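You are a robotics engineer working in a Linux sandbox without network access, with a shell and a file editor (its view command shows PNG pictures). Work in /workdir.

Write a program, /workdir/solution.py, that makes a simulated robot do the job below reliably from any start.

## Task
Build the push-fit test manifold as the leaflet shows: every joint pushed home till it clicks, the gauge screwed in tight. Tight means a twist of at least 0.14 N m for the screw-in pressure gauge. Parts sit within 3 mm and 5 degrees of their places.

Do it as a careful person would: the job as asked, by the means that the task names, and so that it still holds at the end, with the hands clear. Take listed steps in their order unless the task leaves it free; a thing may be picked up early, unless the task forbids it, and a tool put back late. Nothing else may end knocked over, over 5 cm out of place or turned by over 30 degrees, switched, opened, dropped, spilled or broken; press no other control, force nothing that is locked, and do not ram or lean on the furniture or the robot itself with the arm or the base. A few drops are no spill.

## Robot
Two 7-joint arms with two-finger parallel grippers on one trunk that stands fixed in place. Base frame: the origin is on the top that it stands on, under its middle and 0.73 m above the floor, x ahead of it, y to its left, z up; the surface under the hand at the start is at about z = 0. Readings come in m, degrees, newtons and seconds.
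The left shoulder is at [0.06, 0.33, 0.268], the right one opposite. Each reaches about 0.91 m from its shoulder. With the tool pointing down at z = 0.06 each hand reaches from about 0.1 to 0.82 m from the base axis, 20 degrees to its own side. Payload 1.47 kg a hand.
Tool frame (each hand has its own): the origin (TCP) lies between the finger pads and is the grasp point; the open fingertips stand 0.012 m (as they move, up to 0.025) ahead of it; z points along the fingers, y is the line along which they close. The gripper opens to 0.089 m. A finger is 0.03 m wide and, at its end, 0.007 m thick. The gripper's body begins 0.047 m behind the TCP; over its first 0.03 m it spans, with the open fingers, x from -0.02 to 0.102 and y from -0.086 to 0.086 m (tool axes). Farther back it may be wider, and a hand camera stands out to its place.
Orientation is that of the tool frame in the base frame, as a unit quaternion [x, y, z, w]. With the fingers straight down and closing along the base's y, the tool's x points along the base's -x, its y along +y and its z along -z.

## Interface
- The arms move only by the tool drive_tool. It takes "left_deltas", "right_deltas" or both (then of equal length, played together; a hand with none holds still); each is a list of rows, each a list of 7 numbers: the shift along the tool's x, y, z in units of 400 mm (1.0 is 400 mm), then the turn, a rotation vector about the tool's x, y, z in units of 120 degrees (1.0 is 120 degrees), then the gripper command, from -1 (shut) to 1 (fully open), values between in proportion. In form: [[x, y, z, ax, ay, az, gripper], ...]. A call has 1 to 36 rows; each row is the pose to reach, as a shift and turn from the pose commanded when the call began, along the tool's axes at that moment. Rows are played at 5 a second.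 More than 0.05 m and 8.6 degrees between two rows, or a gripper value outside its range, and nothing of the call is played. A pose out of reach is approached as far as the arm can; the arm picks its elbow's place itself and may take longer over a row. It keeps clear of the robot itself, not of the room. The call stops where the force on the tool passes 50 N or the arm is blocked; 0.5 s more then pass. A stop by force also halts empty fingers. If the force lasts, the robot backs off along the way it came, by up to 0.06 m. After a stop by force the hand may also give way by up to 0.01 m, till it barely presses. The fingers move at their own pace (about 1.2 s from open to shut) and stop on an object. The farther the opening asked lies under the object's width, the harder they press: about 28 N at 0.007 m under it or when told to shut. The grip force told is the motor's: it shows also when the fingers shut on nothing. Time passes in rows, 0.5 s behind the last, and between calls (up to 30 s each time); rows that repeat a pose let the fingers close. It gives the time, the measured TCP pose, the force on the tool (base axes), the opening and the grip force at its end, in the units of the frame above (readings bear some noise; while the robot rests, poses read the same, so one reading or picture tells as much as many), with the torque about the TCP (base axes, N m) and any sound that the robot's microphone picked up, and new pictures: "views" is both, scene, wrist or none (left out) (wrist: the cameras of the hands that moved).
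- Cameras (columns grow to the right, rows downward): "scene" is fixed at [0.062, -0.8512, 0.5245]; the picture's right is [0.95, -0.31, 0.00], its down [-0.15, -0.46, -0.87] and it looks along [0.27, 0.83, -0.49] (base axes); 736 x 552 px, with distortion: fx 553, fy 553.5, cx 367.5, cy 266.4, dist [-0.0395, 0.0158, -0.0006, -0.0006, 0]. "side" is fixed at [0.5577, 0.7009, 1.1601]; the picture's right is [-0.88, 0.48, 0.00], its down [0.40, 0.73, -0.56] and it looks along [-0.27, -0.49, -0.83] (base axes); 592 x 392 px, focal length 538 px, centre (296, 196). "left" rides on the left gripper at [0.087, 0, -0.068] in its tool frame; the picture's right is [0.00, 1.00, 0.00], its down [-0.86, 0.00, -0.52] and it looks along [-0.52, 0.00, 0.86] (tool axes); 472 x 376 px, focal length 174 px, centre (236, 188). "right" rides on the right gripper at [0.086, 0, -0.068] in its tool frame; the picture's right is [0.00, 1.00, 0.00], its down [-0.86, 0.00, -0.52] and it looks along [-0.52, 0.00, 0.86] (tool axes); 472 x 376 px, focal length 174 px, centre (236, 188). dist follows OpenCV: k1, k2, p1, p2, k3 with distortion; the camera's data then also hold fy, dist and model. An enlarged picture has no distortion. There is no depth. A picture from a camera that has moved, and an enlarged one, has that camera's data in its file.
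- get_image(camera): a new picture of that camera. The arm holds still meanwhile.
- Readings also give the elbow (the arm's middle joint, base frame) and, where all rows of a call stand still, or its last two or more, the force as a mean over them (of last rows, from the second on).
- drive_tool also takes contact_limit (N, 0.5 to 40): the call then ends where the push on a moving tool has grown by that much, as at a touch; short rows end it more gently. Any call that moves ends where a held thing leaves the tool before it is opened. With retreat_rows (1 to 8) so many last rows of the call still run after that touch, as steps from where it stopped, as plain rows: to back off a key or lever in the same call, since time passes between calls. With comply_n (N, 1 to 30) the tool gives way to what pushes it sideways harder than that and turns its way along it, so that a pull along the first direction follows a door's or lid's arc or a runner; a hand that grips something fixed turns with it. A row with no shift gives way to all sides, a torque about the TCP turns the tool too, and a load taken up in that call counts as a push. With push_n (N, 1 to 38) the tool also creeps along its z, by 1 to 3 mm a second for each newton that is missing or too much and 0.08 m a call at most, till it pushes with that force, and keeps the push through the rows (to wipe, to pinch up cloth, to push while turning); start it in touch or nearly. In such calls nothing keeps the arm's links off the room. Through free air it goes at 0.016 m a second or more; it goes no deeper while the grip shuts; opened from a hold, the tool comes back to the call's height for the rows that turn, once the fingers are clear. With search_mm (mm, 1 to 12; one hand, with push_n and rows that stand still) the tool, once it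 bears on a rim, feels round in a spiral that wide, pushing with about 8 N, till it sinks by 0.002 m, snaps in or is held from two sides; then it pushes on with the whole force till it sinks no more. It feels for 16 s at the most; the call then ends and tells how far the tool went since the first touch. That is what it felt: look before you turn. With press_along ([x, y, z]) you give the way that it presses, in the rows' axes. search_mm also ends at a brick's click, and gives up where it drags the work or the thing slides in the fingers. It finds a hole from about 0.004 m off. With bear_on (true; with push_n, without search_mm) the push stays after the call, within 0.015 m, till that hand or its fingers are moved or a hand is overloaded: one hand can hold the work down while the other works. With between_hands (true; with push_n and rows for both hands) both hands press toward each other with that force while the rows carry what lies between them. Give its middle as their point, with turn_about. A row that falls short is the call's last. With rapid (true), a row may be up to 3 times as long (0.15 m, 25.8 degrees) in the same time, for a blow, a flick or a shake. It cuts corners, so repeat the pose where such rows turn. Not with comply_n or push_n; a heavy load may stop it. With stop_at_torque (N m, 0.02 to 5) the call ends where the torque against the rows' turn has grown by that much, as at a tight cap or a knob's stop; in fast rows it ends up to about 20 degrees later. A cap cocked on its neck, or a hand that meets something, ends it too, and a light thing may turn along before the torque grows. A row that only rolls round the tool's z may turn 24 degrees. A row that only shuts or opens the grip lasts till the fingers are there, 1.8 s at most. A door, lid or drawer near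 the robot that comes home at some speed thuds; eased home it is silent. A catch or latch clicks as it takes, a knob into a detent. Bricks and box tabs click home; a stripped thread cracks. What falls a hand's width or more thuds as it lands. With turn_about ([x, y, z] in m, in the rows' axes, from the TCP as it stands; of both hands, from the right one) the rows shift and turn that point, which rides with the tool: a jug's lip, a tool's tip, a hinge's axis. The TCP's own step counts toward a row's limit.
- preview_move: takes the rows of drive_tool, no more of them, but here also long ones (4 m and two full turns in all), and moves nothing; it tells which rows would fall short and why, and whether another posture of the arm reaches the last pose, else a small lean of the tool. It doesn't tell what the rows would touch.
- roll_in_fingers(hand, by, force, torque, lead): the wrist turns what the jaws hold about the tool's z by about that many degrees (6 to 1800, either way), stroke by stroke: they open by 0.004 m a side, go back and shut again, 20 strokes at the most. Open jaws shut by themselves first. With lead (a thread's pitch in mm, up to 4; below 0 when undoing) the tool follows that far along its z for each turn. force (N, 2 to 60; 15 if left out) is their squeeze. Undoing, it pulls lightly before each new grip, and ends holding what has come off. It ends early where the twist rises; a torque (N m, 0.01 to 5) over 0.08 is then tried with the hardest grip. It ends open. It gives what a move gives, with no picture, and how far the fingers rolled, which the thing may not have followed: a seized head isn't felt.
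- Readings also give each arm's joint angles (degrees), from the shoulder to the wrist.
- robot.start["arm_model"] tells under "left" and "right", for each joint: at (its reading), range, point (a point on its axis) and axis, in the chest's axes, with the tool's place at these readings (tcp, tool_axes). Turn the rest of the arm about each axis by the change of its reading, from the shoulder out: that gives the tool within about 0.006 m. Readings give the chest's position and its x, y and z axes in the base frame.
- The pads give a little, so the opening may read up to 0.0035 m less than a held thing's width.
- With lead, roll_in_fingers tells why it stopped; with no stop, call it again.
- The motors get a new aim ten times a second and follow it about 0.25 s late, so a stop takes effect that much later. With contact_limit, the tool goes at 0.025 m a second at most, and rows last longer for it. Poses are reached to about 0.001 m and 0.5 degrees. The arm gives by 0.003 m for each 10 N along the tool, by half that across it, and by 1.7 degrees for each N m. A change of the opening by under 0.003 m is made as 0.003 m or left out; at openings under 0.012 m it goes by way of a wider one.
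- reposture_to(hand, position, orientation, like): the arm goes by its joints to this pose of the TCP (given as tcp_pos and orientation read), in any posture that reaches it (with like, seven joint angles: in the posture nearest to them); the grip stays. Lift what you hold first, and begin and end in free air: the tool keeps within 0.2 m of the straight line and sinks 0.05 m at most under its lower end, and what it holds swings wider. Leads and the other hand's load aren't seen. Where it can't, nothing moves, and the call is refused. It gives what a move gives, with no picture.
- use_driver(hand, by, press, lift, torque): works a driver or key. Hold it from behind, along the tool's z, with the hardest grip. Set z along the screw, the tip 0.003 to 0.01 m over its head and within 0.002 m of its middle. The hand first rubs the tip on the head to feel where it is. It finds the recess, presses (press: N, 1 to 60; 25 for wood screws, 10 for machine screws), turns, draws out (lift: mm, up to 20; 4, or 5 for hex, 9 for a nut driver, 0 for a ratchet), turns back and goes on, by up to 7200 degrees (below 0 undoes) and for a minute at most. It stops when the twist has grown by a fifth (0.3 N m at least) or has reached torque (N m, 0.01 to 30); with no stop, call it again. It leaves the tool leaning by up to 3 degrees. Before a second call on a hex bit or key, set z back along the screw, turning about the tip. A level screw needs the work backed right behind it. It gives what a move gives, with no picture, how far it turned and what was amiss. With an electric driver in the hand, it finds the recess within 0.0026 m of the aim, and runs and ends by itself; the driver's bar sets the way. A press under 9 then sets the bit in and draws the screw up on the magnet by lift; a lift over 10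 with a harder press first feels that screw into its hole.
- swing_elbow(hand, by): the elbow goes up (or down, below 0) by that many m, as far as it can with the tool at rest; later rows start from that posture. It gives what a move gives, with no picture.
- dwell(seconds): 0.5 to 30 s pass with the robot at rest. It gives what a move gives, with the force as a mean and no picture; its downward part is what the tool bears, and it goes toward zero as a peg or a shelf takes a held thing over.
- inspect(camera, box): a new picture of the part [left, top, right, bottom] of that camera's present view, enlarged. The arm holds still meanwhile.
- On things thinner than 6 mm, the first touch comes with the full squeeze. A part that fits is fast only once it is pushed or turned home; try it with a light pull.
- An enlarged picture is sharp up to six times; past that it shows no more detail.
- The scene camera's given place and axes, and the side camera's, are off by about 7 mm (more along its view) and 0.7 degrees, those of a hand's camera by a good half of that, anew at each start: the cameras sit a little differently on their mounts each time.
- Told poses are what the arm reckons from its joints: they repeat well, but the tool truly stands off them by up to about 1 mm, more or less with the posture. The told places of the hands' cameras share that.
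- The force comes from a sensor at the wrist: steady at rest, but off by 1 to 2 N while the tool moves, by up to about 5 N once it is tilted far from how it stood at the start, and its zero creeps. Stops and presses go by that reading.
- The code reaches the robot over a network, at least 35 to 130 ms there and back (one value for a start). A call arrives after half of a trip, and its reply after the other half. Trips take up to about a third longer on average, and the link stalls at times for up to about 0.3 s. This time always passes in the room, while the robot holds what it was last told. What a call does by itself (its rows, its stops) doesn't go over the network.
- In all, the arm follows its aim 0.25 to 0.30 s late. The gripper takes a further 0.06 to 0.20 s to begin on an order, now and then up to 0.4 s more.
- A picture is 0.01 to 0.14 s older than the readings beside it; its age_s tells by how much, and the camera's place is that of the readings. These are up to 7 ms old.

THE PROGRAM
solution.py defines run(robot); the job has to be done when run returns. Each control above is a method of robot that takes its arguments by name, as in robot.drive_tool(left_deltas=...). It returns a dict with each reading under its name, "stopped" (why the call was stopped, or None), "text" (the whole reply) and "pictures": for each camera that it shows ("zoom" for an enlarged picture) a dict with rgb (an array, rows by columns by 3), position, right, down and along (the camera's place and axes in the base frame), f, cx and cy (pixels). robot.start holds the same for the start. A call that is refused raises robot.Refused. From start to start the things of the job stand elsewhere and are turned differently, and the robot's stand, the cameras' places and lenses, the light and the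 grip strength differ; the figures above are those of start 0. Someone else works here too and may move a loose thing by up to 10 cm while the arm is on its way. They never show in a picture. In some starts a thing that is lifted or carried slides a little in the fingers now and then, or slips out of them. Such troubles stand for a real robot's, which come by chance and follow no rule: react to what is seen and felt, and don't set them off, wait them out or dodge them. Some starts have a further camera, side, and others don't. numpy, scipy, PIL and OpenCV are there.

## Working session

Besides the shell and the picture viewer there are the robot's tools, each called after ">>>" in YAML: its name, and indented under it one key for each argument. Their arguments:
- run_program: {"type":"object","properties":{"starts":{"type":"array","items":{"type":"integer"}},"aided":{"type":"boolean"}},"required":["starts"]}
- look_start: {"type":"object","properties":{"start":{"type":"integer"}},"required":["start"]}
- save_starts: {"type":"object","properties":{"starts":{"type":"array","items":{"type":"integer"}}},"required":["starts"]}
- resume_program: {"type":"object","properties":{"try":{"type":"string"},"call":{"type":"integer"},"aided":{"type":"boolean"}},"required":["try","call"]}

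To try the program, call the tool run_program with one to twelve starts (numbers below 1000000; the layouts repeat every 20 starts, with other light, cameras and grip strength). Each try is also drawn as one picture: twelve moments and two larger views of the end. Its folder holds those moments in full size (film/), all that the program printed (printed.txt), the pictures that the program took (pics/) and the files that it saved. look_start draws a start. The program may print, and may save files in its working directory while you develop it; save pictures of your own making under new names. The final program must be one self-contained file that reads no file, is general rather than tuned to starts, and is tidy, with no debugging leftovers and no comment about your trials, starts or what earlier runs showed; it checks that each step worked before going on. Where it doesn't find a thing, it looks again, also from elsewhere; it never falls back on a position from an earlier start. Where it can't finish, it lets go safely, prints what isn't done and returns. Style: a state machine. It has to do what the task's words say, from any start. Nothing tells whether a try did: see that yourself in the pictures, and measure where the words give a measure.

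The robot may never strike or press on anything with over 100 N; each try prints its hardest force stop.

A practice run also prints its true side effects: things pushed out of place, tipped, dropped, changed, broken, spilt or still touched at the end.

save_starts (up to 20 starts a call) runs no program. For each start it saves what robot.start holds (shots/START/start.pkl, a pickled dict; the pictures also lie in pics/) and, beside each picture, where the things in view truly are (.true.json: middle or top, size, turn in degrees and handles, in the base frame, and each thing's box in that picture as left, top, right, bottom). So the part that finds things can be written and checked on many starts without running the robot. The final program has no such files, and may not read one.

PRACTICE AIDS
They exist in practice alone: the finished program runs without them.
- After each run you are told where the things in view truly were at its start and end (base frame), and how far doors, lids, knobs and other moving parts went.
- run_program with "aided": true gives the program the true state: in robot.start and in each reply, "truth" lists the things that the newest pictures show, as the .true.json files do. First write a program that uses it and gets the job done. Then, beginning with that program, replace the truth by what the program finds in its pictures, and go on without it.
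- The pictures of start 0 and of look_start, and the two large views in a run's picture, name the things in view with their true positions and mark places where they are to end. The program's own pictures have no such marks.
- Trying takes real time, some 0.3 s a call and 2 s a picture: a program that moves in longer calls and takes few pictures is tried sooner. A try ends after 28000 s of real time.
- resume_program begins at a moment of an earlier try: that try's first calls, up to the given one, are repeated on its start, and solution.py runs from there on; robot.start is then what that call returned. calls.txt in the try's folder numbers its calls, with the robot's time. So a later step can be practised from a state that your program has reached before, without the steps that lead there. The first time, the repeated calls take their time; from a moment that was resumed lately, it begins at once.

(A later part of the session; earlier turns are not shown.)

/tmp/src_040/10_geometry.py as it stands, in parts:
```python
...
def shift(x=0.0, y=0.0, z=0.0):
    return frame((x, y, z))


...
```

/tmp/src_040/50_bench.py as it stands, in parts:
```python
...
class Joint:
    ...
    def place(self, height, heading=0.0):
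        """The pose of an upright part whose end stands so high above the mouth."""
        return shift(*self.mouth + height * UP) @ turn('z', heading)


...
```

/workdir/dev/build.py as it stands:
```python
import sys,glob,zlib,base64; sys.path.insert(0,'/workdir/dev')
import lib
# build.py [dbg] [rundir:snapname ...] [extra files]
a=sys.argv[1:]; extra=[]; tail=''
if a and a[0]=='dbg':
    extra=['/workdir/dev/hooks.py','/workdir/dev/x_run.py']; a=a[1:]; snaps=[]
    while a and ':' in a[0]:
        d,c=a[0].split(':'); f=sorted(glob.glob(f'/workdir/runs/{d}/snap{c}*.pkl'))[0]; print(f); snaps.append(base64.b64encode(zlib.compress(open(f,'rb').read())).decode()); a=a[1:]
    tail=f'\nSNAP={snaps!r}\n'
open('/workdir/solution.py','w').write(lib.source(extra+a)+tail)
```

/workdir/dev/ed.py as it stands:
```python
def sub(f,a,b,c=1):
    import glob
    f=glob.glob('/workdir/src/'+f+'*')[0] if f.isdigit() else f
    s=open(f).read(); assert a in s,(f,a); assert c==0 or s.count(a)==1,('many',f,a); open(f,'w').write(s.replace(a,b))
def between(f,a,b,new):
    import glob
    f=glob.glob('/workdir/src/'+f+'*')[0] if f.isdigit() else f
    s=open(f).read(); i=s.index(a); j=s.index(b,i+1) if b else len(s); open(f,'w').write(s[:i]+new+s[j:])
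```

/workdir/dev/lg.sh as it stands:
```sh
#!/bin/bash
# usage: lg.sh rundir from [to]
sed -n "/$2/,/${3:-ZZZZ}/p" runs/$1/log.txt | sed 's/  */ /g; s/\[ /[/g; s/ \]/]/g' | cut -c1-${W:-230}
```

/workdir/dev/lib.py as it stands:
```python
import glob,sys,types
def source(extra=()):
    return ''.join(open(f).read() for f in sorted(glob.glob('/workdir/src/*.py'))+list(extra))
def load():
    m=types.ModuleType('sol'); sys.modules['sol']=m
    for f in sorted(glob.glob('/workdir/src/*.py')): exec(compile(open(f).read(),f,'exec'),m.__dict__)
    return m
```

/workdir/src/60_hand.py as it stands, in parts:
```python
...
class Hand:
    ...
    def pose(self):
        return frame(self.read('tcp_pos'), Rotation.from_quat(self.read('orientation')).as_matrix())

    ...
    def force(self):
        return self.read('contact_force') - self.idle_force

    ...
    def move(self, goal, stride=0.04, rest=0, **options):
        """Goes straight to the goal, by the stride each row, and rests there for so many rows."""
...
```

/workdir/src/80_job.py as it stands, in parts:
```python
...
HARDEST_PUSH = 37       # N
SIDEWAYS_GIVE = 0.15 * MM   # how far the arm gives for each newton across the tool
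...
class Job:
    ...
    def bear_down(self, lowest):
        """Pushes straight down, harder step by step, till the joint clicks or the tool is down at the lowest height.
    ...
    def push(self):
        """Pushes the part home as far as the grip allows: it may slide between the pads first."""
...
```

>>> resume_program:
  try: "040_start248"
  call: 416

```text
start 248: the program ran to its end; ended at 813 s after 66 calls; force stops 1, the hardest at 50 N; side effects: none; picture: runs/041_start248/film.png
truly, at the start (base frame, m): red-taped copper pipe middle [0.345, 0.385, 0.07], turned -90.0 degrees; blue-taped copper pipe middle [0.345, 0.325, 0.043], turned -90.0 degrees; green-taped copper pipe middle [0.265, 0.385, 0.055], turned -90.0 degrees; push-fit gauge fitting middle [0.156, -0.04, 0.013], turned 113.0 degrees; screw-in pressure gauge middle [0.3, -0.264, 0.027], turned -30.0 degrees; push-fit relief valve middle [0.185, -0.248, 0.012], turned -18.0 degrees; push-fit shut-off valve middle [0.171, 0.049, 0.011], turned 140.0 degrees; yellow-taped copper pipe middle [0.384, 0.149, 0.008], turned -177.0 degrees; push-fit stop end middle [0.438, -0.185, 0.016], turned -174.0 degrees; leaflet middle [0.573, 0.047, 0.133], turned -88.0 degrees
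truly, at the end (base frame, m): red-taped copper pipe middle [0.265, 0.05, 0.117], turned -90.0 degrees; blue-taped copper pipe middle [0.265, 0.145, 0.09], turned -64.0 degrees; green-taped copper pipe middle [0.265, -0.045, 0.102], turned -32.0 degrees; screw-in pressure gauge middle [0.265, 0.05, 0.214], turned 53.0 degrees; push-fit relief valve middle [0.265, -0.045, 0.166], turned 68.0 degrees; push-fit shut-off valve middle [0.26, 0.144, 0.144], turned -90.0 degrees; yellow-taped copper pipe middle [0.266, 0.144, 0.191], turned 59.0 degrees; push-fit stop end middle [0.266, 0.143, 0.216], turned 143.0 degrees
The manifold is built.
clock 813.1 cpu 4
```

```bash
cd /workdir; grep -v "^   " runs/041_start248/log.txt | sed "s/\['stops so far[^]]*\]//; s/T \[[^]]*\]//" | cut -c1-150 | head -90
```

```text
== next_step stop end call 416
== check stop end call 416
== press stop end call 416
417 repos r 0  t 736.7 [ 220.3 -519.9  429.4] F [-0.3  0.5 -0.5]  w 0.0468 0.0 [-44 -29   1 109  -7 112 150]  
418 drive r 1  t 737.5 [ 220.4 -519.8  429.4] F [-0.7  0.7 -0.7]  w 0.0468 0.1   
419 drive l 1  t 738.9 [266.2 144.9 275.5] F [0.7 1.  0.3]  w 0.0 22.1   
420 repos l 0  t 739.9 [265.2 145.8 316.6] F [0.4 0.5 1. ]  w 0.0 21.0 [ 41 -40   0 137   0  83 -18]  
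421 drive l 1  t 740.7 [265.4 145.8 316.5] F [0.8 0.5 0.7]  w 0.0 21.6   
422 drive l 4  t 742.1 [265.6 145.6 276.2] F [0.8 0.8 0.5]  w 0.0 21.2   
423 drive l 13 {'contact_limit': 5} t 745.3 [265.8 145.2 256.8] F [0.6 0.8 1.4]  w 0.0 21.4  stopped in row 13 (left hand): the force on the tool chan
424 drive l 1  t 746.1 [265.2 145.1 256.7] F [0.9 0.8 4.8]  w 0.0 22.5   
425 drive l 1  t 746.9 [265.9 145.4 256.8] F [0.1 0.6 8. ]  w 0.0 22.0   
426 drive l 1  t 747.7 [266.  144.5 256.6] F [ 0.4  1.4 11.4]  w 0.0 21.8   
427 drive l 1  t 748.5 [266.6 144.3 256.6] F [-0.1  1.4 14.9]  w 0.0 22.3   
428 drive l 1  t 749.3 [266.7 143.8 256.5] F [ 0.2  1.5 18. ]  w 0.0 22.0   
429 drive l 1  t 750.1 [267.2 144.  256.5] F [-0.1  1.3 21.3]  w 0.0 22.6   
430 drive l 1  t 750.9 [267.2 143.7 256.4] F [ 0.   1.4 24.5]  w 0.0 21.5   
431 drive l 1  t 751.7 [267.5 143.1 256.3] F [-0.4  1.7 26.3]  w 0.0 21.7   
432 drive l 1  t 752.5 [267.7 143.2 256.2] F [-0.2  1.4 29.1]  w 0.0 22.0   
433 drive l 1  t 753.3 [268.  142.9 256.1] F [-0.6  1.6 32.4]  w 0.0 21.7   
434 drive l 1  t 754.1 [268.1 142.3 256.2] F [-0.7  2.2 35.8]  w 0.0 21.9   
435 drive l 1  t 754.9 [268.4 142.2 256.1] F [-1.2  1.9 39.1]  w 0.0 22.1   
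436 drive l 5  t 756.5 [267.9 142.6 256.7] F [-0.5  1.6  3.3]  w 0.0 21.2   
437 drive l 5  t 758.1 [267.6 142.6 290.6] F [0.8 0.9 0.4]  w 0.0 21.1   
438 drive l 2  t 759.1 [264.7 145.6 316. ] F [0.5 0.5 0.8]  w 0.0 21.7   
== check stop end call 438
== next_step stop end call 438
== check relief valve call 438
== press relief valve call 438
439 repos l 0  t 760.7 [265.3 -45.2 284.2] F [0.4 0.7 1. ]  w 0.0 21.4 [ 59 -10   2 118   0  72   1]  
440 drive l 1  t 761.5 [265.3 -44.7 284.2] F [1.1 0.7 0.8]  w 0.0 20.9   
441 drive l 4  t 762.9 [265.5 -44.7 244.4] F [0.9 0.8 1. ]  w 0.0 21.9   
442 drive l 13 {'contact_limit': 5} t 766.1 [265.6 -45.  225.3] F [0.9 0.4 1.6]  w 0.0 21.7  stopped in row 13 (left hand): the force on the tool chan
443 drive l 1  t 766.9 [265.7 -45.2 225.3] F [0.6 1.1 4.3]  w 0.0 21.6   
444 drive l 1  t 767.7 [265.5 -45.1 225.2] F [1.  1.3 7.1]  w 0.0 22.1   
445 drive l 1  t 768.6 [265.9 -45.4 225.2] F [-0.2  2.2 10.8]  w 0.0 21.9   
446 drive l 1  t 769.4 [265.9 -45.9 225.2] F [-0.3  3.1 14.2]  w 0.0 22.4   
447 drive l 1  t 770.2 [266.1 -46.  225.3] F [-1.   3.5 17. ]  w 0.0 21.5   
448 drive l 1  t 771.0 [265.9 -45.8 225.2] F [-0.6  2.9 19.6]  w 0.0 22.5   
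449 drive l 1  t 771.8 [265.9 -45.8 225.2] F [-1.1  4.  23. ]  w 0.0 22.2   
450 drive l 1  t 772.6 [266.1 -46.2 225.2] F [-1.4  5.  26.1]  w 0.0 22.1   
451 drive l 1  t 773.4 [266.  -46.1 225.2] F [-1.3  4.8 29. ]  w 0.0 21.9   
452 drive l 1  t 774.2 [265.9 -45.7 225.1] F [-1.5  4.1 31.6]  w 0.0 22.0   
453 drive l 1  t 775.0 [266.  -45.7 225.1] F [-2.1  5.  35.2]  w 0.0 22.4   
454 drive l 1  t 775.8 [265.8 -45.8 225. ] F [-1.6  5.9 38.5]  w 0.0 22.4   
455 drive l 5  t 777.4 [265.1 -44.8 225. ] F [0.3 0.7 1.3]  w 0.0 22.1   
456 drive l 5  t 779.0 [265.7 -44.9 259.6] F [0.9 0.9 0.3]  w 0.0 21.2   
457 drive l 2  t 780.0 [264.9 -43.1 283.7] F [1.1 0.8 0.6]  w 0.0 21.7   
== check relief valve call 457
== next_step relief valve call 457
== check gauge call 457
== press gauge call 457
458 repos l 0  t 781.5 [265.8  51.  319.1] F [1.4 0.5 0.5]  w 0.0 21.2 [ 54 -26   0 127   0  79  -6]  
459 drive l 1  t 782.3 [265.6  50.6 318.9] F [1.4 0.3 0.5]  w 0.0 21.0   
460 drive l 4  t 783.7 [265.3  50.6 278.9] F [1.1 0.9 0.6]  w 0.0 21.5   
461 drive l 13 {'contact_limit': 5} t 786.6 [266.   50.1 262.6] F [0.8 0.9 1.4]  w 0.0 21.3  stopped in row 12 (left hand): the force on the tool chan
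462 drive l 1  t 787.4 [265.2  50.4 262.3] F [1.2 1.1 4.5]  w 0.0 20.9   
463 drive l 1  t 788.2 [266.   50.1 262.4] F [0.8 1.6 7.5]  w 0.0 21.2   
464 drive l 1  t 789.0 [266.1  50.4 262.1] F [ 1.1  1.6 10.8]  w 0.0 21.3   
465 drive l 1  t 789.8 [266.5  49.9 262.1] F [ 1.   2.2 14.3]  w 0.0 21.9   
466 drive l 1  t 790.6 [267.   49.7 262.1] F [ 0.9  2.3 15.9]  w 0.0 21.7   
467 drive l 1  t 791.4 [267.1  50.  261.7] F [ 0.9  2.7 18.1]  w 0.0 22.3   
468 drive l 1  t 792.2 [267.8  49.7 261.1] F [ 0.3  3.3 22.4]  w 0.0 21.5   
469 drive l 1  t 793.0 [267.8  49.7 261.1] F [ 0.4  3.6 25.8]  w 0.0 21.9   
470 drive l 1  t 793.8 [267.8  49.6 261.1] F [ 0.3  4.4 27.3]  w 0.0 22.1   
471 drive l 1  t 794.6 [267.9  49.9 261.1] F [ 0.4  4.8 31.8]  w 0.0 22.0   
472 drive l 1  t 795.4 [267.8  49.9 261. ] F [ 0.9  4.7 33.6]  w 0.0 21.7   
473 drive l 1  t 796.2 [268.1  50.7 261.1] F [ 0.3  4.7 36.6]  w 0.0 22.6   
474 drive l 1  t 797.1 [268.7  50.8 261.1] F [ 0.1  5.2 40.4]  w 0.0 22.2   
475 drive l 5  t 798.7 [267.5  51.7 261.5] F [0.8 1.1 1.5]  w 0.0 21.4   
476 drive l 5  t 800.3 [267.5  50.9 294.1] F [0.6 0.9 0.8]  w 0.0 21.0   
477 drive l 2  t 801.3 [264.   51.7 319.3] F [0.9 0.8 0.6]  w 0.0 21.7   
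== check gauge call 477
== next_step gauge call 477
== check shut-off valve call 477
478 repos l 0  t 804.1 [250.5 137.5 294.4] F [1.3 0.8 0.6]  w 0.0 21.3 [ 57 -44   0 143 -13  80 -91]  
479 drive l 1  t 805.5 [250.6 137.1 294.3] F [1.3 0.7 0.4]  w 0.04 0.0   
== next_step shut-off valve call 480
== finish shut-off valve call 480
481 repos l 0  t 812.2 [220.  519.5 429.7] F [0.2 0.7 0.4]  w 0.04 0.1 [-44 -30   1 109  -7 112 150]  
482 drive l 1  t 813.1 [220.1 519.5 429.7] F [0.3 0.7 0.3]  w 0.04 0.0   
```

```bash
cd /workdir; ls runs/040_start249 | grep -v "^fit\|^snap"; ls runs/040_start249/film | head -30; grep -h "^== press" runs/03[4-9]*/log.txt runs/040*/log.txt | sed 's/ call.*//' | sort | uniq -c; ls -d runs/03[4-9]* runs/040* | wc -l; grep -l "^== press stop" runs/0[34]*/log.txt
```

```text
calls.txt
film
film.png
log.pkl
log.txt
pics
poses.pkl
printed.txt
solution.py
00_0s.png
01_38s.png
02_72s.png
03_105s.png
04_137s.png
05_172s.png
06_231s.png
07_288s.png
08_357s.png
09_537s.png
10_661s.png
11_778s.png
     12 == press yellow pipe
48
runs/041_start248/log.txt
```

```bash
cd /workdir; for d in $(grep -l "^== press yellow" runs/03[4-9]*/log.txt runs/040*/log.txt); do echo $d; sed -n '/^== press yellow/,/^== check/p' $d | grep drive | sed "s/T \[[^]]*\]//" | awk 'NR==1{next} {print}' | grep -o "\[[^]]*\] F \[[^]]*\]" | sed -n '3,14p' | tr -s ' ' | tr '\n' ';' | cut -c1-520; echo; done 2>&1 | head -20
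```

```text
runs/036_start216/log.txt
[214.2 94.5 244.5] F [0.2 0.3 0.9];[214.4 94.8 244.6] F [-0.2 -0.3 3.8];[214.2 94.4 244.5] F [-0.1 -0.2 6. ];[214.5 94.8 244.5] F [-0.1 -0.5 9. ];[214.7 95.5 244.4] F [-0.3 -0.9 11.9];[215.1 95.8 244.3] F [-0.4 -0.5 14.8];[215.2 96.2 244.3] F [-0.4 -0.8 17.9];[215.5 96.2 244.3] F [-0.7 -0.9 20.7];[215.4 96.3 244.2] F [-0.2 -1. 23.5];[215.1 96.8 244.2] F [-0.4 -1.7 26. ];[215.4 96.9 244.2] F [-0.8 -1.3 28. ];[215.3 97. 244.1] F [-0.5 -1.6 30.7];

runs/036_start219/log.txt
[315.7 145.5 245.4] F [ 1.2 -0.1 1.1];[315.6 145.7 245.3] F [ 1.3 -0.3 3.9];[315.7 144.9 245.2] F [0.8 0. 7.6];[316.3 144.8 245.1] F [ 0.3 0.5 11.2];[316.1 144.6 245.1] F [ 0.3 0.8 14.2];[316.7 144.3 244.7] F [ 0.4 0.6 17.2];[317.2 144. 244.6] F [-0.4 0.6 21.2];[317.3 143.9 245. ] F [-0.4 1.2 22.8];[317.7 143.5 245. ] F [-0.4 1.5 27.8];[318.2 143.3 244.7] F [-1.1 0.8 30.3];[318. 143.2 244.7] F [-0.9 1.6 32.5];[318.3 142.9 244.7] F [-1.6 1.8 35.7];

runs/037_start220/log.txt
[265.8 144.5 245.6] F [ 0.5 -0.2 0.8];[265.9 144.8 245.6] F [ 0.3 -0.7 3.6];[265.8 144.7 245.6] F [ 0.5 -0.6 5.9];[265.8 145.4 245.7] F [ 0.3 -1.1 8.5];[266.2 146.1 245.6] F [-0.1 -1.3 11.3];[266.1 146.6 245.6] F [-0.1 -1.2 13.8];[266. 146.6 245.6] F [ 0. -1.2 16.3];[266.5 146.9 245.6] F [-0.9 -1.2 18.5];[266.2 147.5 245.3] F [-0.2 -1.4 21.7];[266.6 147.8 245.3] F [-1. -1.9 24. ];[266.7 147.8 245.3] F [-1.1 -1.7 26.9];[266.4 148.5 245.2] F [-0.9 -2.7 29.1];

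runs/037_start221/log.txt
[315.6 96. 245.4] F [-0.7 0.3 0.6];[315.1 95.7 245.4] F [-0.3 0.5 3. ];[315.6 96.4 245.4] F [-0.9 -0.5 6. ];[315.8 96.4 245.4] F [-1.1 -0.3 8.7];[316.1 96.5 245.4] F [-0.7 0.2 11.3];[315.8 96.6 245.4] F [-0.9 -0.4 14.5];[316. 97.3 245.4] F [-1.3 -0.6 16.9];[316. 97.1 245.3] F [-0.9 -0.6 19.9];[316.3 97.5 245.3] F [-1.6 -0.9 22.7];[316.4 97.8 245.3] F [-1.3 -1.1 25.2];[316.2 98.3 245.3] F [-1.5 -1.6 27.9];[316.4 98.4 245.3] F [-2. -1. 30.8];

runs/037_start224/log.txt
[215. 96. 246.4] F [0.1 0.5 0.7];[215.5 95.8 246.4] F [-0.6 0.7 3.3];[215.1 95.9 246.3] F [-0.2 0.3 5.9];[215.2 96.5 246.3] F [-0.6 0. 9. ];[215.9 97. 246.2] F [-0.8 -0.7 11.9];[215.9 97.4 246.2] F [-0.6 -0.5 14.9];[215.7 98.1 246.3] F [-0.5 -0.6 17.6];[216. 98.2 246.3] F [-1.1 -0.3 19.1];[215.8 98.7 245.9] F [-1. -0.9 22.9];[215.9 99. 245.9] F [-1.4 -1.3 24.7];[215.7 99.2 245.8] F [-0.8 -1.1 27.3];[216. 99.4 245.8] F [-1.6 -0.9 29.9];

runs/037_start225/log.txt
[315.8 96.1 245.9] F [0. 0.4 0.9];[315.5 96.2 245.9] F [0.2 0.1 3.7];[316. 96.6 245.8] F [-0.4 -0.5 6.4];[316. 96.7 245.9] F [-0.2 -0.8 9.4];[316.4 96.8 245.9] F [-0.1 -0.5 11.9];[316.3 97.1 245.8] F [-0.2 -0.5 14.5];[316.7 97.2 245.7] F [-0.7 -0.6 17.2];[316.8 97.2 245.6] F [-0.5 -0.7 19.8];[317.1 97.7 245.6] F [-1. -0.8 22.6];[317.3 98.2 245.5] F [-1. -1.3 24. ];[317.4 98.2 245.5] F [-0.9 -1.1 26.3];[317.6 98.6 245.5] F [-0.8 -1.8 30.2];
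```

```bash
cd /workdir; python - <<'E'
import sys; sys.path.insert(0,'dev')
from ed import *
between('80',"    def bear_down(self, lowest):","    def push(self):",'''    def bear_down(self, lowest):
        """Pushes straight down, harder step by step, till the joint clicks or the tool is down at the lowest height.
        In a shaken stack more joints than one may be open, so a click does not end it there.
        A hand that holds the part goes with it sideways; one that presses on its top keeps its place."""
        hand, start = self.hand, self.hand.pose
        for _ in range(16):
            clicked = self.link.clicks and self.part.name not in self.shaken
            if clicked or hand.force[2] > HARDEST_PUSH or hand.pose[2, 3] < lowest:
                break
            aside = 0.6 * (start - hand.pose)[:2, 3] if hand.load is None else SIDEWAYS_GIVE * hand.force[:2]
            hand.move(shift(*aside, -0.002) @ hand.aim)
        self.fast |= self.link.clicks > 0
        hand.move(hand.pose, stride=0.005)

''')
E
python dev/build.py dbg; awk 'length>120' src/*.py
```

```text
(no output)
```

>>> run_program:
  starts: [268,276,274,271,262,277,264,278]

```text
start 268: the program ran to its end; ended at 977 s after 564 calls; force stops 0; side effects: none; picture: runs/042_start268/film.png
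truly, at the start (base frame, m): red-taped copper pipe middle [0.345, 0.385, 0.07], turned -90.0 degrees; blue-taped copper pipe middle [0.345, 0.325, 0.043], turned -90.0 degrees; green-taped copper pipe middle [0.265, 0.385, 0.055], turned -90.0 degrees; push-fit gauge fitting middle [0.156, -0.04, 0.013], turned 113.0 degrees; screw-in pressure gauge middle [0.3, -0.264, 0.027], turned -30.0 degrees; push-fit relief valve middle [0.185, -0.248, 0.012], turned -18.0 degrees; push-fit shut-off valve middle [0.171, 0.049, 0.011], turned 140.0 degrees; yellow-taped copper pipe middle [0.384, 0.149, 0.008], turned -177.0 degrees; push-fit stop end middle [0.438, -0.185, 0.016], turned -174.0 degrees; leaflet middle [0.573, 0.047, 0.133], turned -88.0 degrees
truly, at the end (base frame, m): red-taped copper pipe middle [0.265, 0.05, 0.117], turned -90.0 degrees; blue-taped copper pipe middle [0.265, 0.145, 0.09], turned -60.0 degrees; green-taped copper pipe middle [0.265, -0.045, 0.102], turned -60.0 degrees; push-fit gauge fitting middle [0.265, 0.05, 0.183], turned -45.0 degrees; screw-in pressure gauge middle [0.265, 0.05, 0.214], turned 52.0 degrees; push-fit relief valve middle [0.265, -0.045, 0.166], turned 67.0 degrees; push-fit shut-off valve middle [0.26, 0.145, 0.144], turned -90.0 degrees; yellow-taped copper pipe middle [0.265, 0.145, 0.191], turned 73.0 degrees; push-fit stop end middle [0.265, 0.145, 0.216], turned -66.0 degrees
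seat: the green pipe does not go in
seat: the green pipe does not go in
The manifold is built.
clock 976.5 cpu 185

start 276: the program ran to its end; ended at 787 s after 417 calls; force stops 0; side effects: none; picture: runs/042_start276/film.png
truly, at the start (base frame, m): red-taped copper pipe middle [0.295, 0.335, 0.07], turned -90.0 degrees; blue-taped copper pipe middle [0.295, 0.275, 0.043], turned -90.0 degrees; green-taped copper pipe middle [0.215, 0.335, 0.055], turned -90.0 degrees; push-fit gauge fitting middle [0.142, -0.159, 0.013], turned 134.0 degrees; screw-in pressure gauge middle [0.274, -0.141, 0.022], turned 19.0 degrees; push-fit relief valve middle [0.248, -0.284, 0.018], turned 22.0 degrees; push-fit shut-off valve middle [0.419, -0.244, 0.011], turned -142.0 degrees; yellow-taped copper pipe middle [0.233, 0.474, 0.008], turned 139.0 degrees; push-fit stop end middle [0.268, -0.358, 0.021], turned -180.0 degrees; leaflet middle [0.492, 0.06, 0.133], turned -92.0 degrees
truly, at the end (base frame, m): red-taped copper pipe middle [0.215, 0.0, 0.117], turned -93.0 degrees; blue-taped copper pipe middle [0.215, 0.095, 0.09], turned -45.0 degrees; green-taped copper pipe middle [0.215, -0.095, 0.102], turned -7.0 degrees; push-fit gauge fitting middle [0.215, 0.0, 0.183], turned 59.0 degrees; screw-in pressure gauge middle [0.215, 0.0, 0.214], turned 56.0 degrees; push-fit relief valve middle [0.215, -0.095, 0.166], turned -31.0 degrees; push-fit shut-off valve middle [0.21, 0.095, 0.144], turned -90.0 degrees; yellow-taped copper pipe middle [0.216, 0.094, 0.191], turned 27.0 degrees; push-fit stop end middle [0.216, 0.094, 0.216], turned 119.0 degrees
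The manifold is built.
clock 786.6 cpu 175

start 274: the program ran to its end; ended at 840 s after 448 calls; force stops 0; side effects: none; picture: runs/042_start274/film.png
truly, at the start (base frame, m): red-taped copper pipe middle [0.345, 0.335, 0.07], turned -90.0 degrees; blue-taped copper pipe middle [0.345, 0.275, 0.043], turned -90.0 degrees; green-taped copper pipe middle [0.265, 0.335, 0.055], turned -90.0 degrees; push-fit gauge fitting middle [0.403, -0.191, 0.013], turned 74.0 degrees; screw-in pressure gauge middle [0.254, -0.412, 0.027], turned -128.0 degrees; push-fit relief valve middle [0.321, -0.514, 0.012], turned 57.0 degrees; push-fit shut-off valve middle [0.357, -0.131, 0.011], turned -107.0 degrees; yellow-taped copper pipe middle [0.185, 0.353, 0.008], turned -98.0 degrees; push-fit stop end middle [0.324, 0.061, 0.016], turned -121.0 degrees; leaflet middle [0.556, -0.05, 0.133], turned -85.0 degrees
truly, at the end (base frame, m): red-taped copper pipe middle [0.265, 0.0, 0.117], turned -32.0 degrees; blue-taped copper pipe middle [0.265, 0.095, 0.09], turned -136.0 degrees; green-taped copper pipe middle [0.265, -0.095, 0.102], turned -35.0 degrees; push-fit gauge fitting middle [0.265, 0.0, 0.183], turned -105.0 degrees; screw-in pressure gauge middle [0.265, 0.0, 0.214], turned 157.0 degrees; push-fit relief valve middle [0.265, -0.095, 0.166], turned -24.0 degrees; push-fit shut-off valve middle [0.26, 0.095, 0.144], turned -89.0 degrees; yellow-taped copper pipe middle [0.266, 0.095, 0.191], turned 41.0 degrees; push-fit stop end middle [0.266, 0.096, 0.216], turned -114.0 degrees
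The manifold is built.
clock 839.9 cpu 174

start 271: the program ran to its end; ended at 995 s after 518 calls; force stops 0; side effects: none; picture: runs/042_start271/film.png
truly, at the start (base frame, m): red-taped copper pipe middle [0.295, 0.335, 0.07], turned -90.0 degrees; blue-taped copper pipe middle [0.295, 0.275, 0.043], turned -90.0 degrees; green-taped copper pipe middle [0.215, 0.335, 0.055], turned -90.0 degrees; push-fit gauge fitting middle [0.266, -0.334, 0.018], turned 36.0 degrees; screw-in pressure gauge middle [0.293, -0.145, 0.022], turned 46.0 degrees; push-fit relief valve middle [0.035, -0.164, 0.012], turned -167.0 degrees; push-fit shut-off valve middle [0.331, 0.154, 0.011], turned 73.0 degrees; yellow-taped copper pipe middle [0.3, 0.418, 0.008], turned 141.0 degrees; push-fit stop end middle [0.134, -0.067, 0.016], turned 14.0 degrees; leaflet middle [0.465, 0.074, 0.133], turned -91.0 degrees
truly, at the end (base frame, m): red-taped copper pipe middle [0.215, 0.0, 0.117], turned -35.0 degrees; blue-taped copper pipe middle [0.215, 0.095, 0.09], turned -38.0 degrees; green-taped copper pipe middle [0.215, -0.095, 0.102], turned -14.0 degrees; push-fit gauge fitting middle [0.215, 0.0, 0.183], turned 125.0 degrees; screw-in pressure gauge middle [0.215, 0.0, 0.214], turned 81.0 degrees; push-fit relief valve middle [0.215, -0.095, 0.166], turned -53.0 degrees; push-fit shut-off valve middle [0.21, 0.095, 0.144], turned -90.0 degrees; yellow-taped copper pipe middle [0.216, 0.094, 0.191], turned -18.0 degrees; push-fit stop end middle [0.216, 0.094, 0.216], turned 71.0 degrees
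grip: the blue pipe slipped out
grip: the lift was stopped
The manifold is built.
clock 995.0 cpu 241

start 262: the program ran to its end; ended at 802 s after 408 calls; force stops 0; side effects: none; picture: runs/042_start262/film.png
truly, at the start (base frame, m): red-taped copper pipe middle [0.345, 0.335, 0.07], turned -90.0 degrees; blue-taped copper pipe middle [0.345, 0.275, 0.043], turned -90.0 degrees; green-taped copper pipe middle [0.265, 0.335, 0.055], turned -90.0 degrees; push-fit gauge fitting middle [0.353, -0.096, 0.013], turned 163.0 degrees; screw-in pressure gauge middle [0.369, -0.359, 0.027], turned 166.0 degrees; push-fit relief valve middle [0.425, -0.417, 0.012], turned 54.0 degrees; push-fit shut-off valve middle [0.376, 0.026, 0.011], turned -177.0 degrees; yellow-taped copper pipe middle [0.183, 0.168, 0.008], turned 142.0 degrees; push-fit stop end middle [0.174, -0.248, 0.016], turned -56.0 degrees; leaflet middle [0.57, 0.015, 0.133], turned -89.0 degrees
truly, at the end (base frame, m): red-taped copper pipe middle [0.265, 0.0, 0.117], turned -163.0 degrees; blue-taped copper pipe middle [0.265, 0.095, 0.09], turned -150.0 degrees; green-taped copper pipe middle [0.265, -0.095, 0.102], turned -17.0 degrees; push-fit gauge fitting middle [0.265, 0.0, 0.183], turned 59.0 degrees; screw-in pressure gauge middle [0.265, 0.0, 0.214], turned -160.0 degrees; push-fit relief valve middle [0.265, -0.095, 0.166], turned -158.0 degrees; push-fit shut-off valve middle [0.26, 0.095, 0.144], turned -90.0 degrees; yellow-taped copper pipe middle [0.266, 0.094, 0.191], turned -31.0 degrees; push-fit stop end middle [0.267, 0.094, 0.216], turned -90.0 degrees
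The manifold is built.
clock 801.7 cpu 160

start 277: the program ran to its end; ended at 979 s after 502 calls; force stops 0; side effects: none; picture: runs/042_start277/film.png
truly, at the start (base frame, m): red-taped copper pipe middle [0.395, 0.435, 0.07], turned -90.0 degrees; blue-taped copper pipe middle [0.395, 0.375, 0.043], turned -90.0 degrees; green-taped copper pipe middle [0.315, 0.435, 0.055], turned -90.0 degrees; push-fit gauge fitting middle [0.374, -0.365, 0.013], turned -18.0 degrees; screw-in pressure gauge middle [0.207, -0.138, 0.022], turned 42.0 degrees; push-fit relief valve middle [0.295, -0.206, 0.016], turned 90.0 degrees; push-fit shut-off valve middle [0.284, -0.341, 0.015], turned -103.0 degrees; yellow-taped copper pipe middle [0.424, 0.522, 0.008], turned -105.0 degrees; push-fit stop end middle [0.397, 0.067, 0.016], turned -144.0 degrees; leaflet middle [0.578, 0.2, 0.133], turned -83.0 degrees
truly, at the end (base frame, m): red-taped copper pipe middle [0.315, 0.1, 0.117], turned 159.0 degrees; blue-taped copper pipe middle [0.315, 0.195, 0.09], turned -149.0 degrees; green-taped copper pipe middle [0.315, 0.005, 0.102], turned -91.0 degrees; push-fit gauge fitting middle [0.315, 0.1, 0.183], turned 84.0 degrees; screw-in pressure gauge middle [0.315, 0.1, 0.214], turned 64.0 degrees; push-fit relief valve middle [0.315, 0.005, 0.166], turned 178.0 degrees; push-fit shut-off valve middle [0.31, 0.195, 0.144], turned -89.0 degrees; yellow-taped copper pipe middle [0.316, 0.196, 0.191], turned 73.0 degrees; push-fit stop end middle [0.316, 0.196, 0.216], turned -94.0 degrees
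grip: the lift was stopped
grip: the gauge has moved
approach: the gauge is no longer where it was
grip: the lift was stopped
The manifold is built.
clock 979.1 cpu 200

start 264: the program ran to its end; ended at 865 s after 428 calls; force stops 0; side effects: none; picture: runs/042_start264/film.png
truly, at the start (base frame, m): red-taped copper pipe middle [0.295, 0.335, 0.07], turned -90.0 degrees; blue-taped copper pipe middle [0.295, 0.275, 0.043], turned -90.0 degrees; green-taped copper pipe middle [0.215, 0.335, 0.055], turned -90.0 degrees; push-fit gauge fitting middle [0.2, -0.415, 0.018], turned 69.0 degrees; screw-in pressure gauge middle [0.38, -0.278, 0.022], turned -77.0 degrees; push-fit relief valve middle [0.4, -0.385, 0.012], turned -72.0 degrees; push-fit shut-off valve middle [0.3, 0.111, 0.011], turned 35.0 degrees; yellow-taped copper pipe middle [0.445, 0.281, 0.008], turned -149.0 degrees; push-fit stop end middle [0.124, -0.07, 0.016], turned 111.0 degrees; leaflet middle [0.518, 0.003, 0.133], turned -90.0 degrees
truly, at the end (base frame, m): red-taped copper pipe middle [0.215, 0.0, 0.117], turned -87.0 degrees; blue-taped copper pipe middle [0.215, 0.095, 0.09], turned -43.0 degrees; green-taped copper pipe middle [0.215, -0.095, 0.102], turned -13.0 degrees; push-fit gauge fitting middle [0.215, 0.0, 0.183], turned 0.0 degrees; screw-in pressure gauge middle [0.215, 0.0, 0.214], turned 4.0 degrees; push-fit relief valve middle [0.215, -0.095, 0.167], turned -68.0 degrees; push-fit shut-off valve middle [0.21, 0.095, 0.144], turned -89.0 degrees; yellow-taped copper pipe middle [0.215, 0.095, 0.191], turned 106.0 degrees; push-fit stop end middle [0.215, 0.095, 0.216], turned -177.0 degrees
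grip: the yellow pipe has moved
approach: the yellow pipe is no longer where it was
The manifold is built.
clock 865.3 cpu 178

start 278: the program ran to its end; ended at 821 s after 446 calls; force stops 0; side effects: none; picture: runs/042_start278/film.png
truly, at the start (base frame, m): red-taped copper pipe middle [0.295, 0.235, 0.07], turned -90.0 degrees; blue-taped copper pipe middle [0.295, 0.175, 0.043], turned -90.0 degrees; green-taped copper pipe middle [0.215, 0.235, 0.055], turned -90.0 degrees; push-fit gauge fitting middle [0.369, -0.27, 0.013], turned -91.0 degrees; screw-in pressure gauge middle [0.082, -0.089, 0.022], turned 165.0 degrees; push-fit relief valve middle [0.062, -0.479, 0.012], turned -153.0 degrees; push-fit shut-off valve middle [0.361, -0.096, 0.011], turned -51.0 degrees; yellow-taped copper pipe middle [0.348, 0.054, 0.008], turned -144.0 degrees; push-fit stop end middle [0.289, -0.403, 0.021], turned 37.0 degrees; leaflet middle [0.524, -0.1, 0.133], turned -90.0 degrees
truly, at the end (base frame, m): red-taped copper pipe middle [0.215, -0.1, 0.117], turned -90.0 degrees; blue-taped copper pipe middle [0.215, -0.005, 0.09], turned -44.0 degrees; green-taped copper pipe middle [0.215, -0.195, 0.102], turned -54.0 degrees; push-fit gauge fitting middle [0.215, -0.1, 0.183], turned 105.0 degrees; screw-in pressure gauge middle [0.215, -0.1, 0.214], turned 140.0 degrees; push-fit relief valve middle [0.215, -0.195, 0.167], turned 22.0 degrees; push-fit shut-off valve middle [0.21, -0.005, 0.144], turned -90.0 degrees; yellow-taped copper pipe middle [0.216, -0.006, 0.191], turned 0.0 degrees; push-fit stop end middle [0.216, -0.006, 0.217], turned -15.0 degrees
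grip: the stop end has moved
approach: the stop end is no longer where it was
The manifold is built.
clock 821.0 cpu 188
```

```bash
cd /workdir; for s in 262; do W=150 dev/lg.sh 042_start$s "== seat yellow" "== check yellow";  W=150 dev/lg.sh 042_start$s "== align stop end" "== check stop"; done | sed "s/T \[[^]]*\]//"
```

```text
== seat yellow pipe call 357
358 drive r 2 t 720.0 [287.7 87.3 233.8] F [0.4 -1.4 0.1]  w 0.0144 27.8 
 end-mouth [-0. -0.7 2.7] aimed [0. 0. 3.] lean 0.3
359 drive r 13 {'contact_limit': 9} t 723.3 [287.8 88. 221.6] F [-0.5 -1.5 0.1]  w 0.0144 27.9 
 end-mouth [0.1 0. -9.5] aimed [0. 0. -9.5] lean 0.3
== push yellow pipe call 359
360 drive r 6 {'contact_limit': 15} t 725.1 [288. 88.2 212.4] F [-0.3 -1.7 4.1]  w 0.0144 27.7 
 end-mouth [0.1 0.3 -18.6] aimed [0. 0. -20.] lean 0.0
361 drive r 1 t 726.0 [288.2 88.7 212.2] F [-0.3 -2.2 7.6]  w 0.0144 28.0 
 end-mouth [0.2 0.9 -18.7] aimed [-0.1 -0. -22.] lean 0.1
362 drive r 1 t 726.9 [288.1 88.6 212.] F [0.4 -1.7 11.3]  w 0.0144 27.9 
 end-mouth [-0. 1. -18.8] aimed [-0.2 -0.2 -24.] lean 0.4
363 drive r 1 t 727.7 [288.3 88.9 211.5] F [0. -2.9 14.]  w 0.0144 27.7 ['heard: snap']
 end-mouth [0.1 1.4 -19.3] aimed [-0.2 -0.2 -26.] lean 0.5
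364 drive r 2 t 728.9 [288. 88.8 211.] F [0. -1.7 -1.4]  w 0.0144 27.8 
 end-mouth [-0.2 1. -19.8] aimed [0.1 1.4 -19.3] lean 0.4
== release yellow pipe call 364
365 drive r 1 t 730.2 [287.9 89.1 211.5] F [0.3 -1.3 0.4]  w 0.0264 0.0 
366 drive r 4 t 731.7 [330.7 77.1 235.9] F [-0.2 -1.5 0.3]  w 0.0264 0.1 
== check yellow pipe call 366
== align stop end call 385
 fit 96 yellow pipe support 0.79 moved [0.2 0.1 -0.3] [0. 0. 0.] at [266.1 94.7 160.7] lean 0.0
 fit 96 yellow pipe support 0.81 moved [0.2 0.1 -0.3] [0. 0. 0.] at [266.1 94.7 160.7] lean 0.0
 in_tool [5.7 -0.7 32.1] [-0.516 0. -0.857]
 fit 97 stop end support 0.59 moved [0.6 -0.3 0.3] [0.1 0.2 0.] at [267.2 94.7 236.5] lean 0.6
 in_tool [5.7 -0.7 32.1] [-0.516 0. -0.857]
 fit 97 stop end support 0.51 moved [0.6 -0.3 0.3] [0.1 0.2 0.] at [267.2 94.7 236.5] lean 0.6
388 drive l 2 t 769.4 [275.8 87.5 259.3] F [-0.6 1.1 -1.1]  w 0.0264 28.4 
 end-mouth [0.3 -0.3 8.2] aimed [0. 0. 8.] lean 0.2
 fit 98 yellow pipe support 0.79 moved [-0.1 0.1 -0.1] [0. 0. 0.] at [265.9 94.6 160.9] lean 0.0
 fit 98 yellow pipe support 0.84 moved [-0.1 0.1 -0.1] [0. 0. 0.] at [265.9 94.6 160.9] lean 0.0
 in_tool [5.4 -0.5 32.2] [-0.521 0. -0.854]
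 fit 99 stop end support 0.59 moved [-0.4 0. 0.1] [-0.2 -0.3 -0.] at [266. 94.3 228.9] lean 0.5
 in_tool [5.4 -0.5 32.2] [-0.521 0. -0.854]
 fit 99 stop end support 0.50 moved [-0.4 0. 0.1] [-0.2 -0.3 -0.] at [266. 94.3 228.9] lean 0.5
== seat stop end call 390
391 drive l 2 t 771.9 [275.9 87.3 254.1] F [-0.6 1. -0.5]  w 0.0264 27.8 
 end-mouth [0.2 -0.4 2.9] aimed [0. 0. 3.] lean 0.3
392 drive l 13 {'contact_limit': 9} t 775.2 [276.1 87.3 243.8] F [-0.9 1.8 4.3]  w 0.0264 27.5 
 end-mouth [0.3 -0.4 -7.4] aimed [0. 0. -9.5] lean 0.2
== push stop end call 392
393 drive l 6 {'contact_limit': 15} t 777.0 [277.3 86.4 235.9] F [-1.5 1.3 10.9]  w 0.0264 27.6 
 end-mouth [1.5 -1.3 -15.3] aimed [0. 0. -20.] lean 0.1
394 drive l 1 t 777.9 [277.4 86.2 235.4] F [-0.7 0.8 13.6]  w 0.0264 27.7 
 end-mouth [1.5 -1.6 -15.8] aimed [-0.1 0. -22.] lean 0.2
395 drive l 1 t 778.7 [277.9 86.5 234.5] F [-1.2 1.3 17.2]  w 0.0264 27.6 
 end-mouth [2. -1.3 -16.7] aimed [-0.1 0. -24.] lean 0.2
396 drive l 1 t 779.6 [277.4 86.4 229.8] F [0.3 1.1 11.1]  w 0.0264 28.3 ['heard: snap']
 end-mouth [1.6 -1.3 -21.4] aimed [-0.2 0.1 -26.] lean 0.1
397 drive l 2 t 780.6 [277.4 86.4 229.8] F [-0.3 0.7 0.6]  w 0.0264 28.5 
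 end-mouth [1.6 -1.3 -21.4] aimed [1.6 -1.3 -21.4] lean 0.2
== release stop end call 397
398 drive l 1 t 781.9 [277.4 86.4 229.8] F [-0.1 0.5 -0.1]  w 0.0384 0.0 
399 drive l 4 t 783.4 [299.3 72.1 272.5] F [0. 1.2 -0.4]  w 0.0384 0.0 
== check stop end call 399
```

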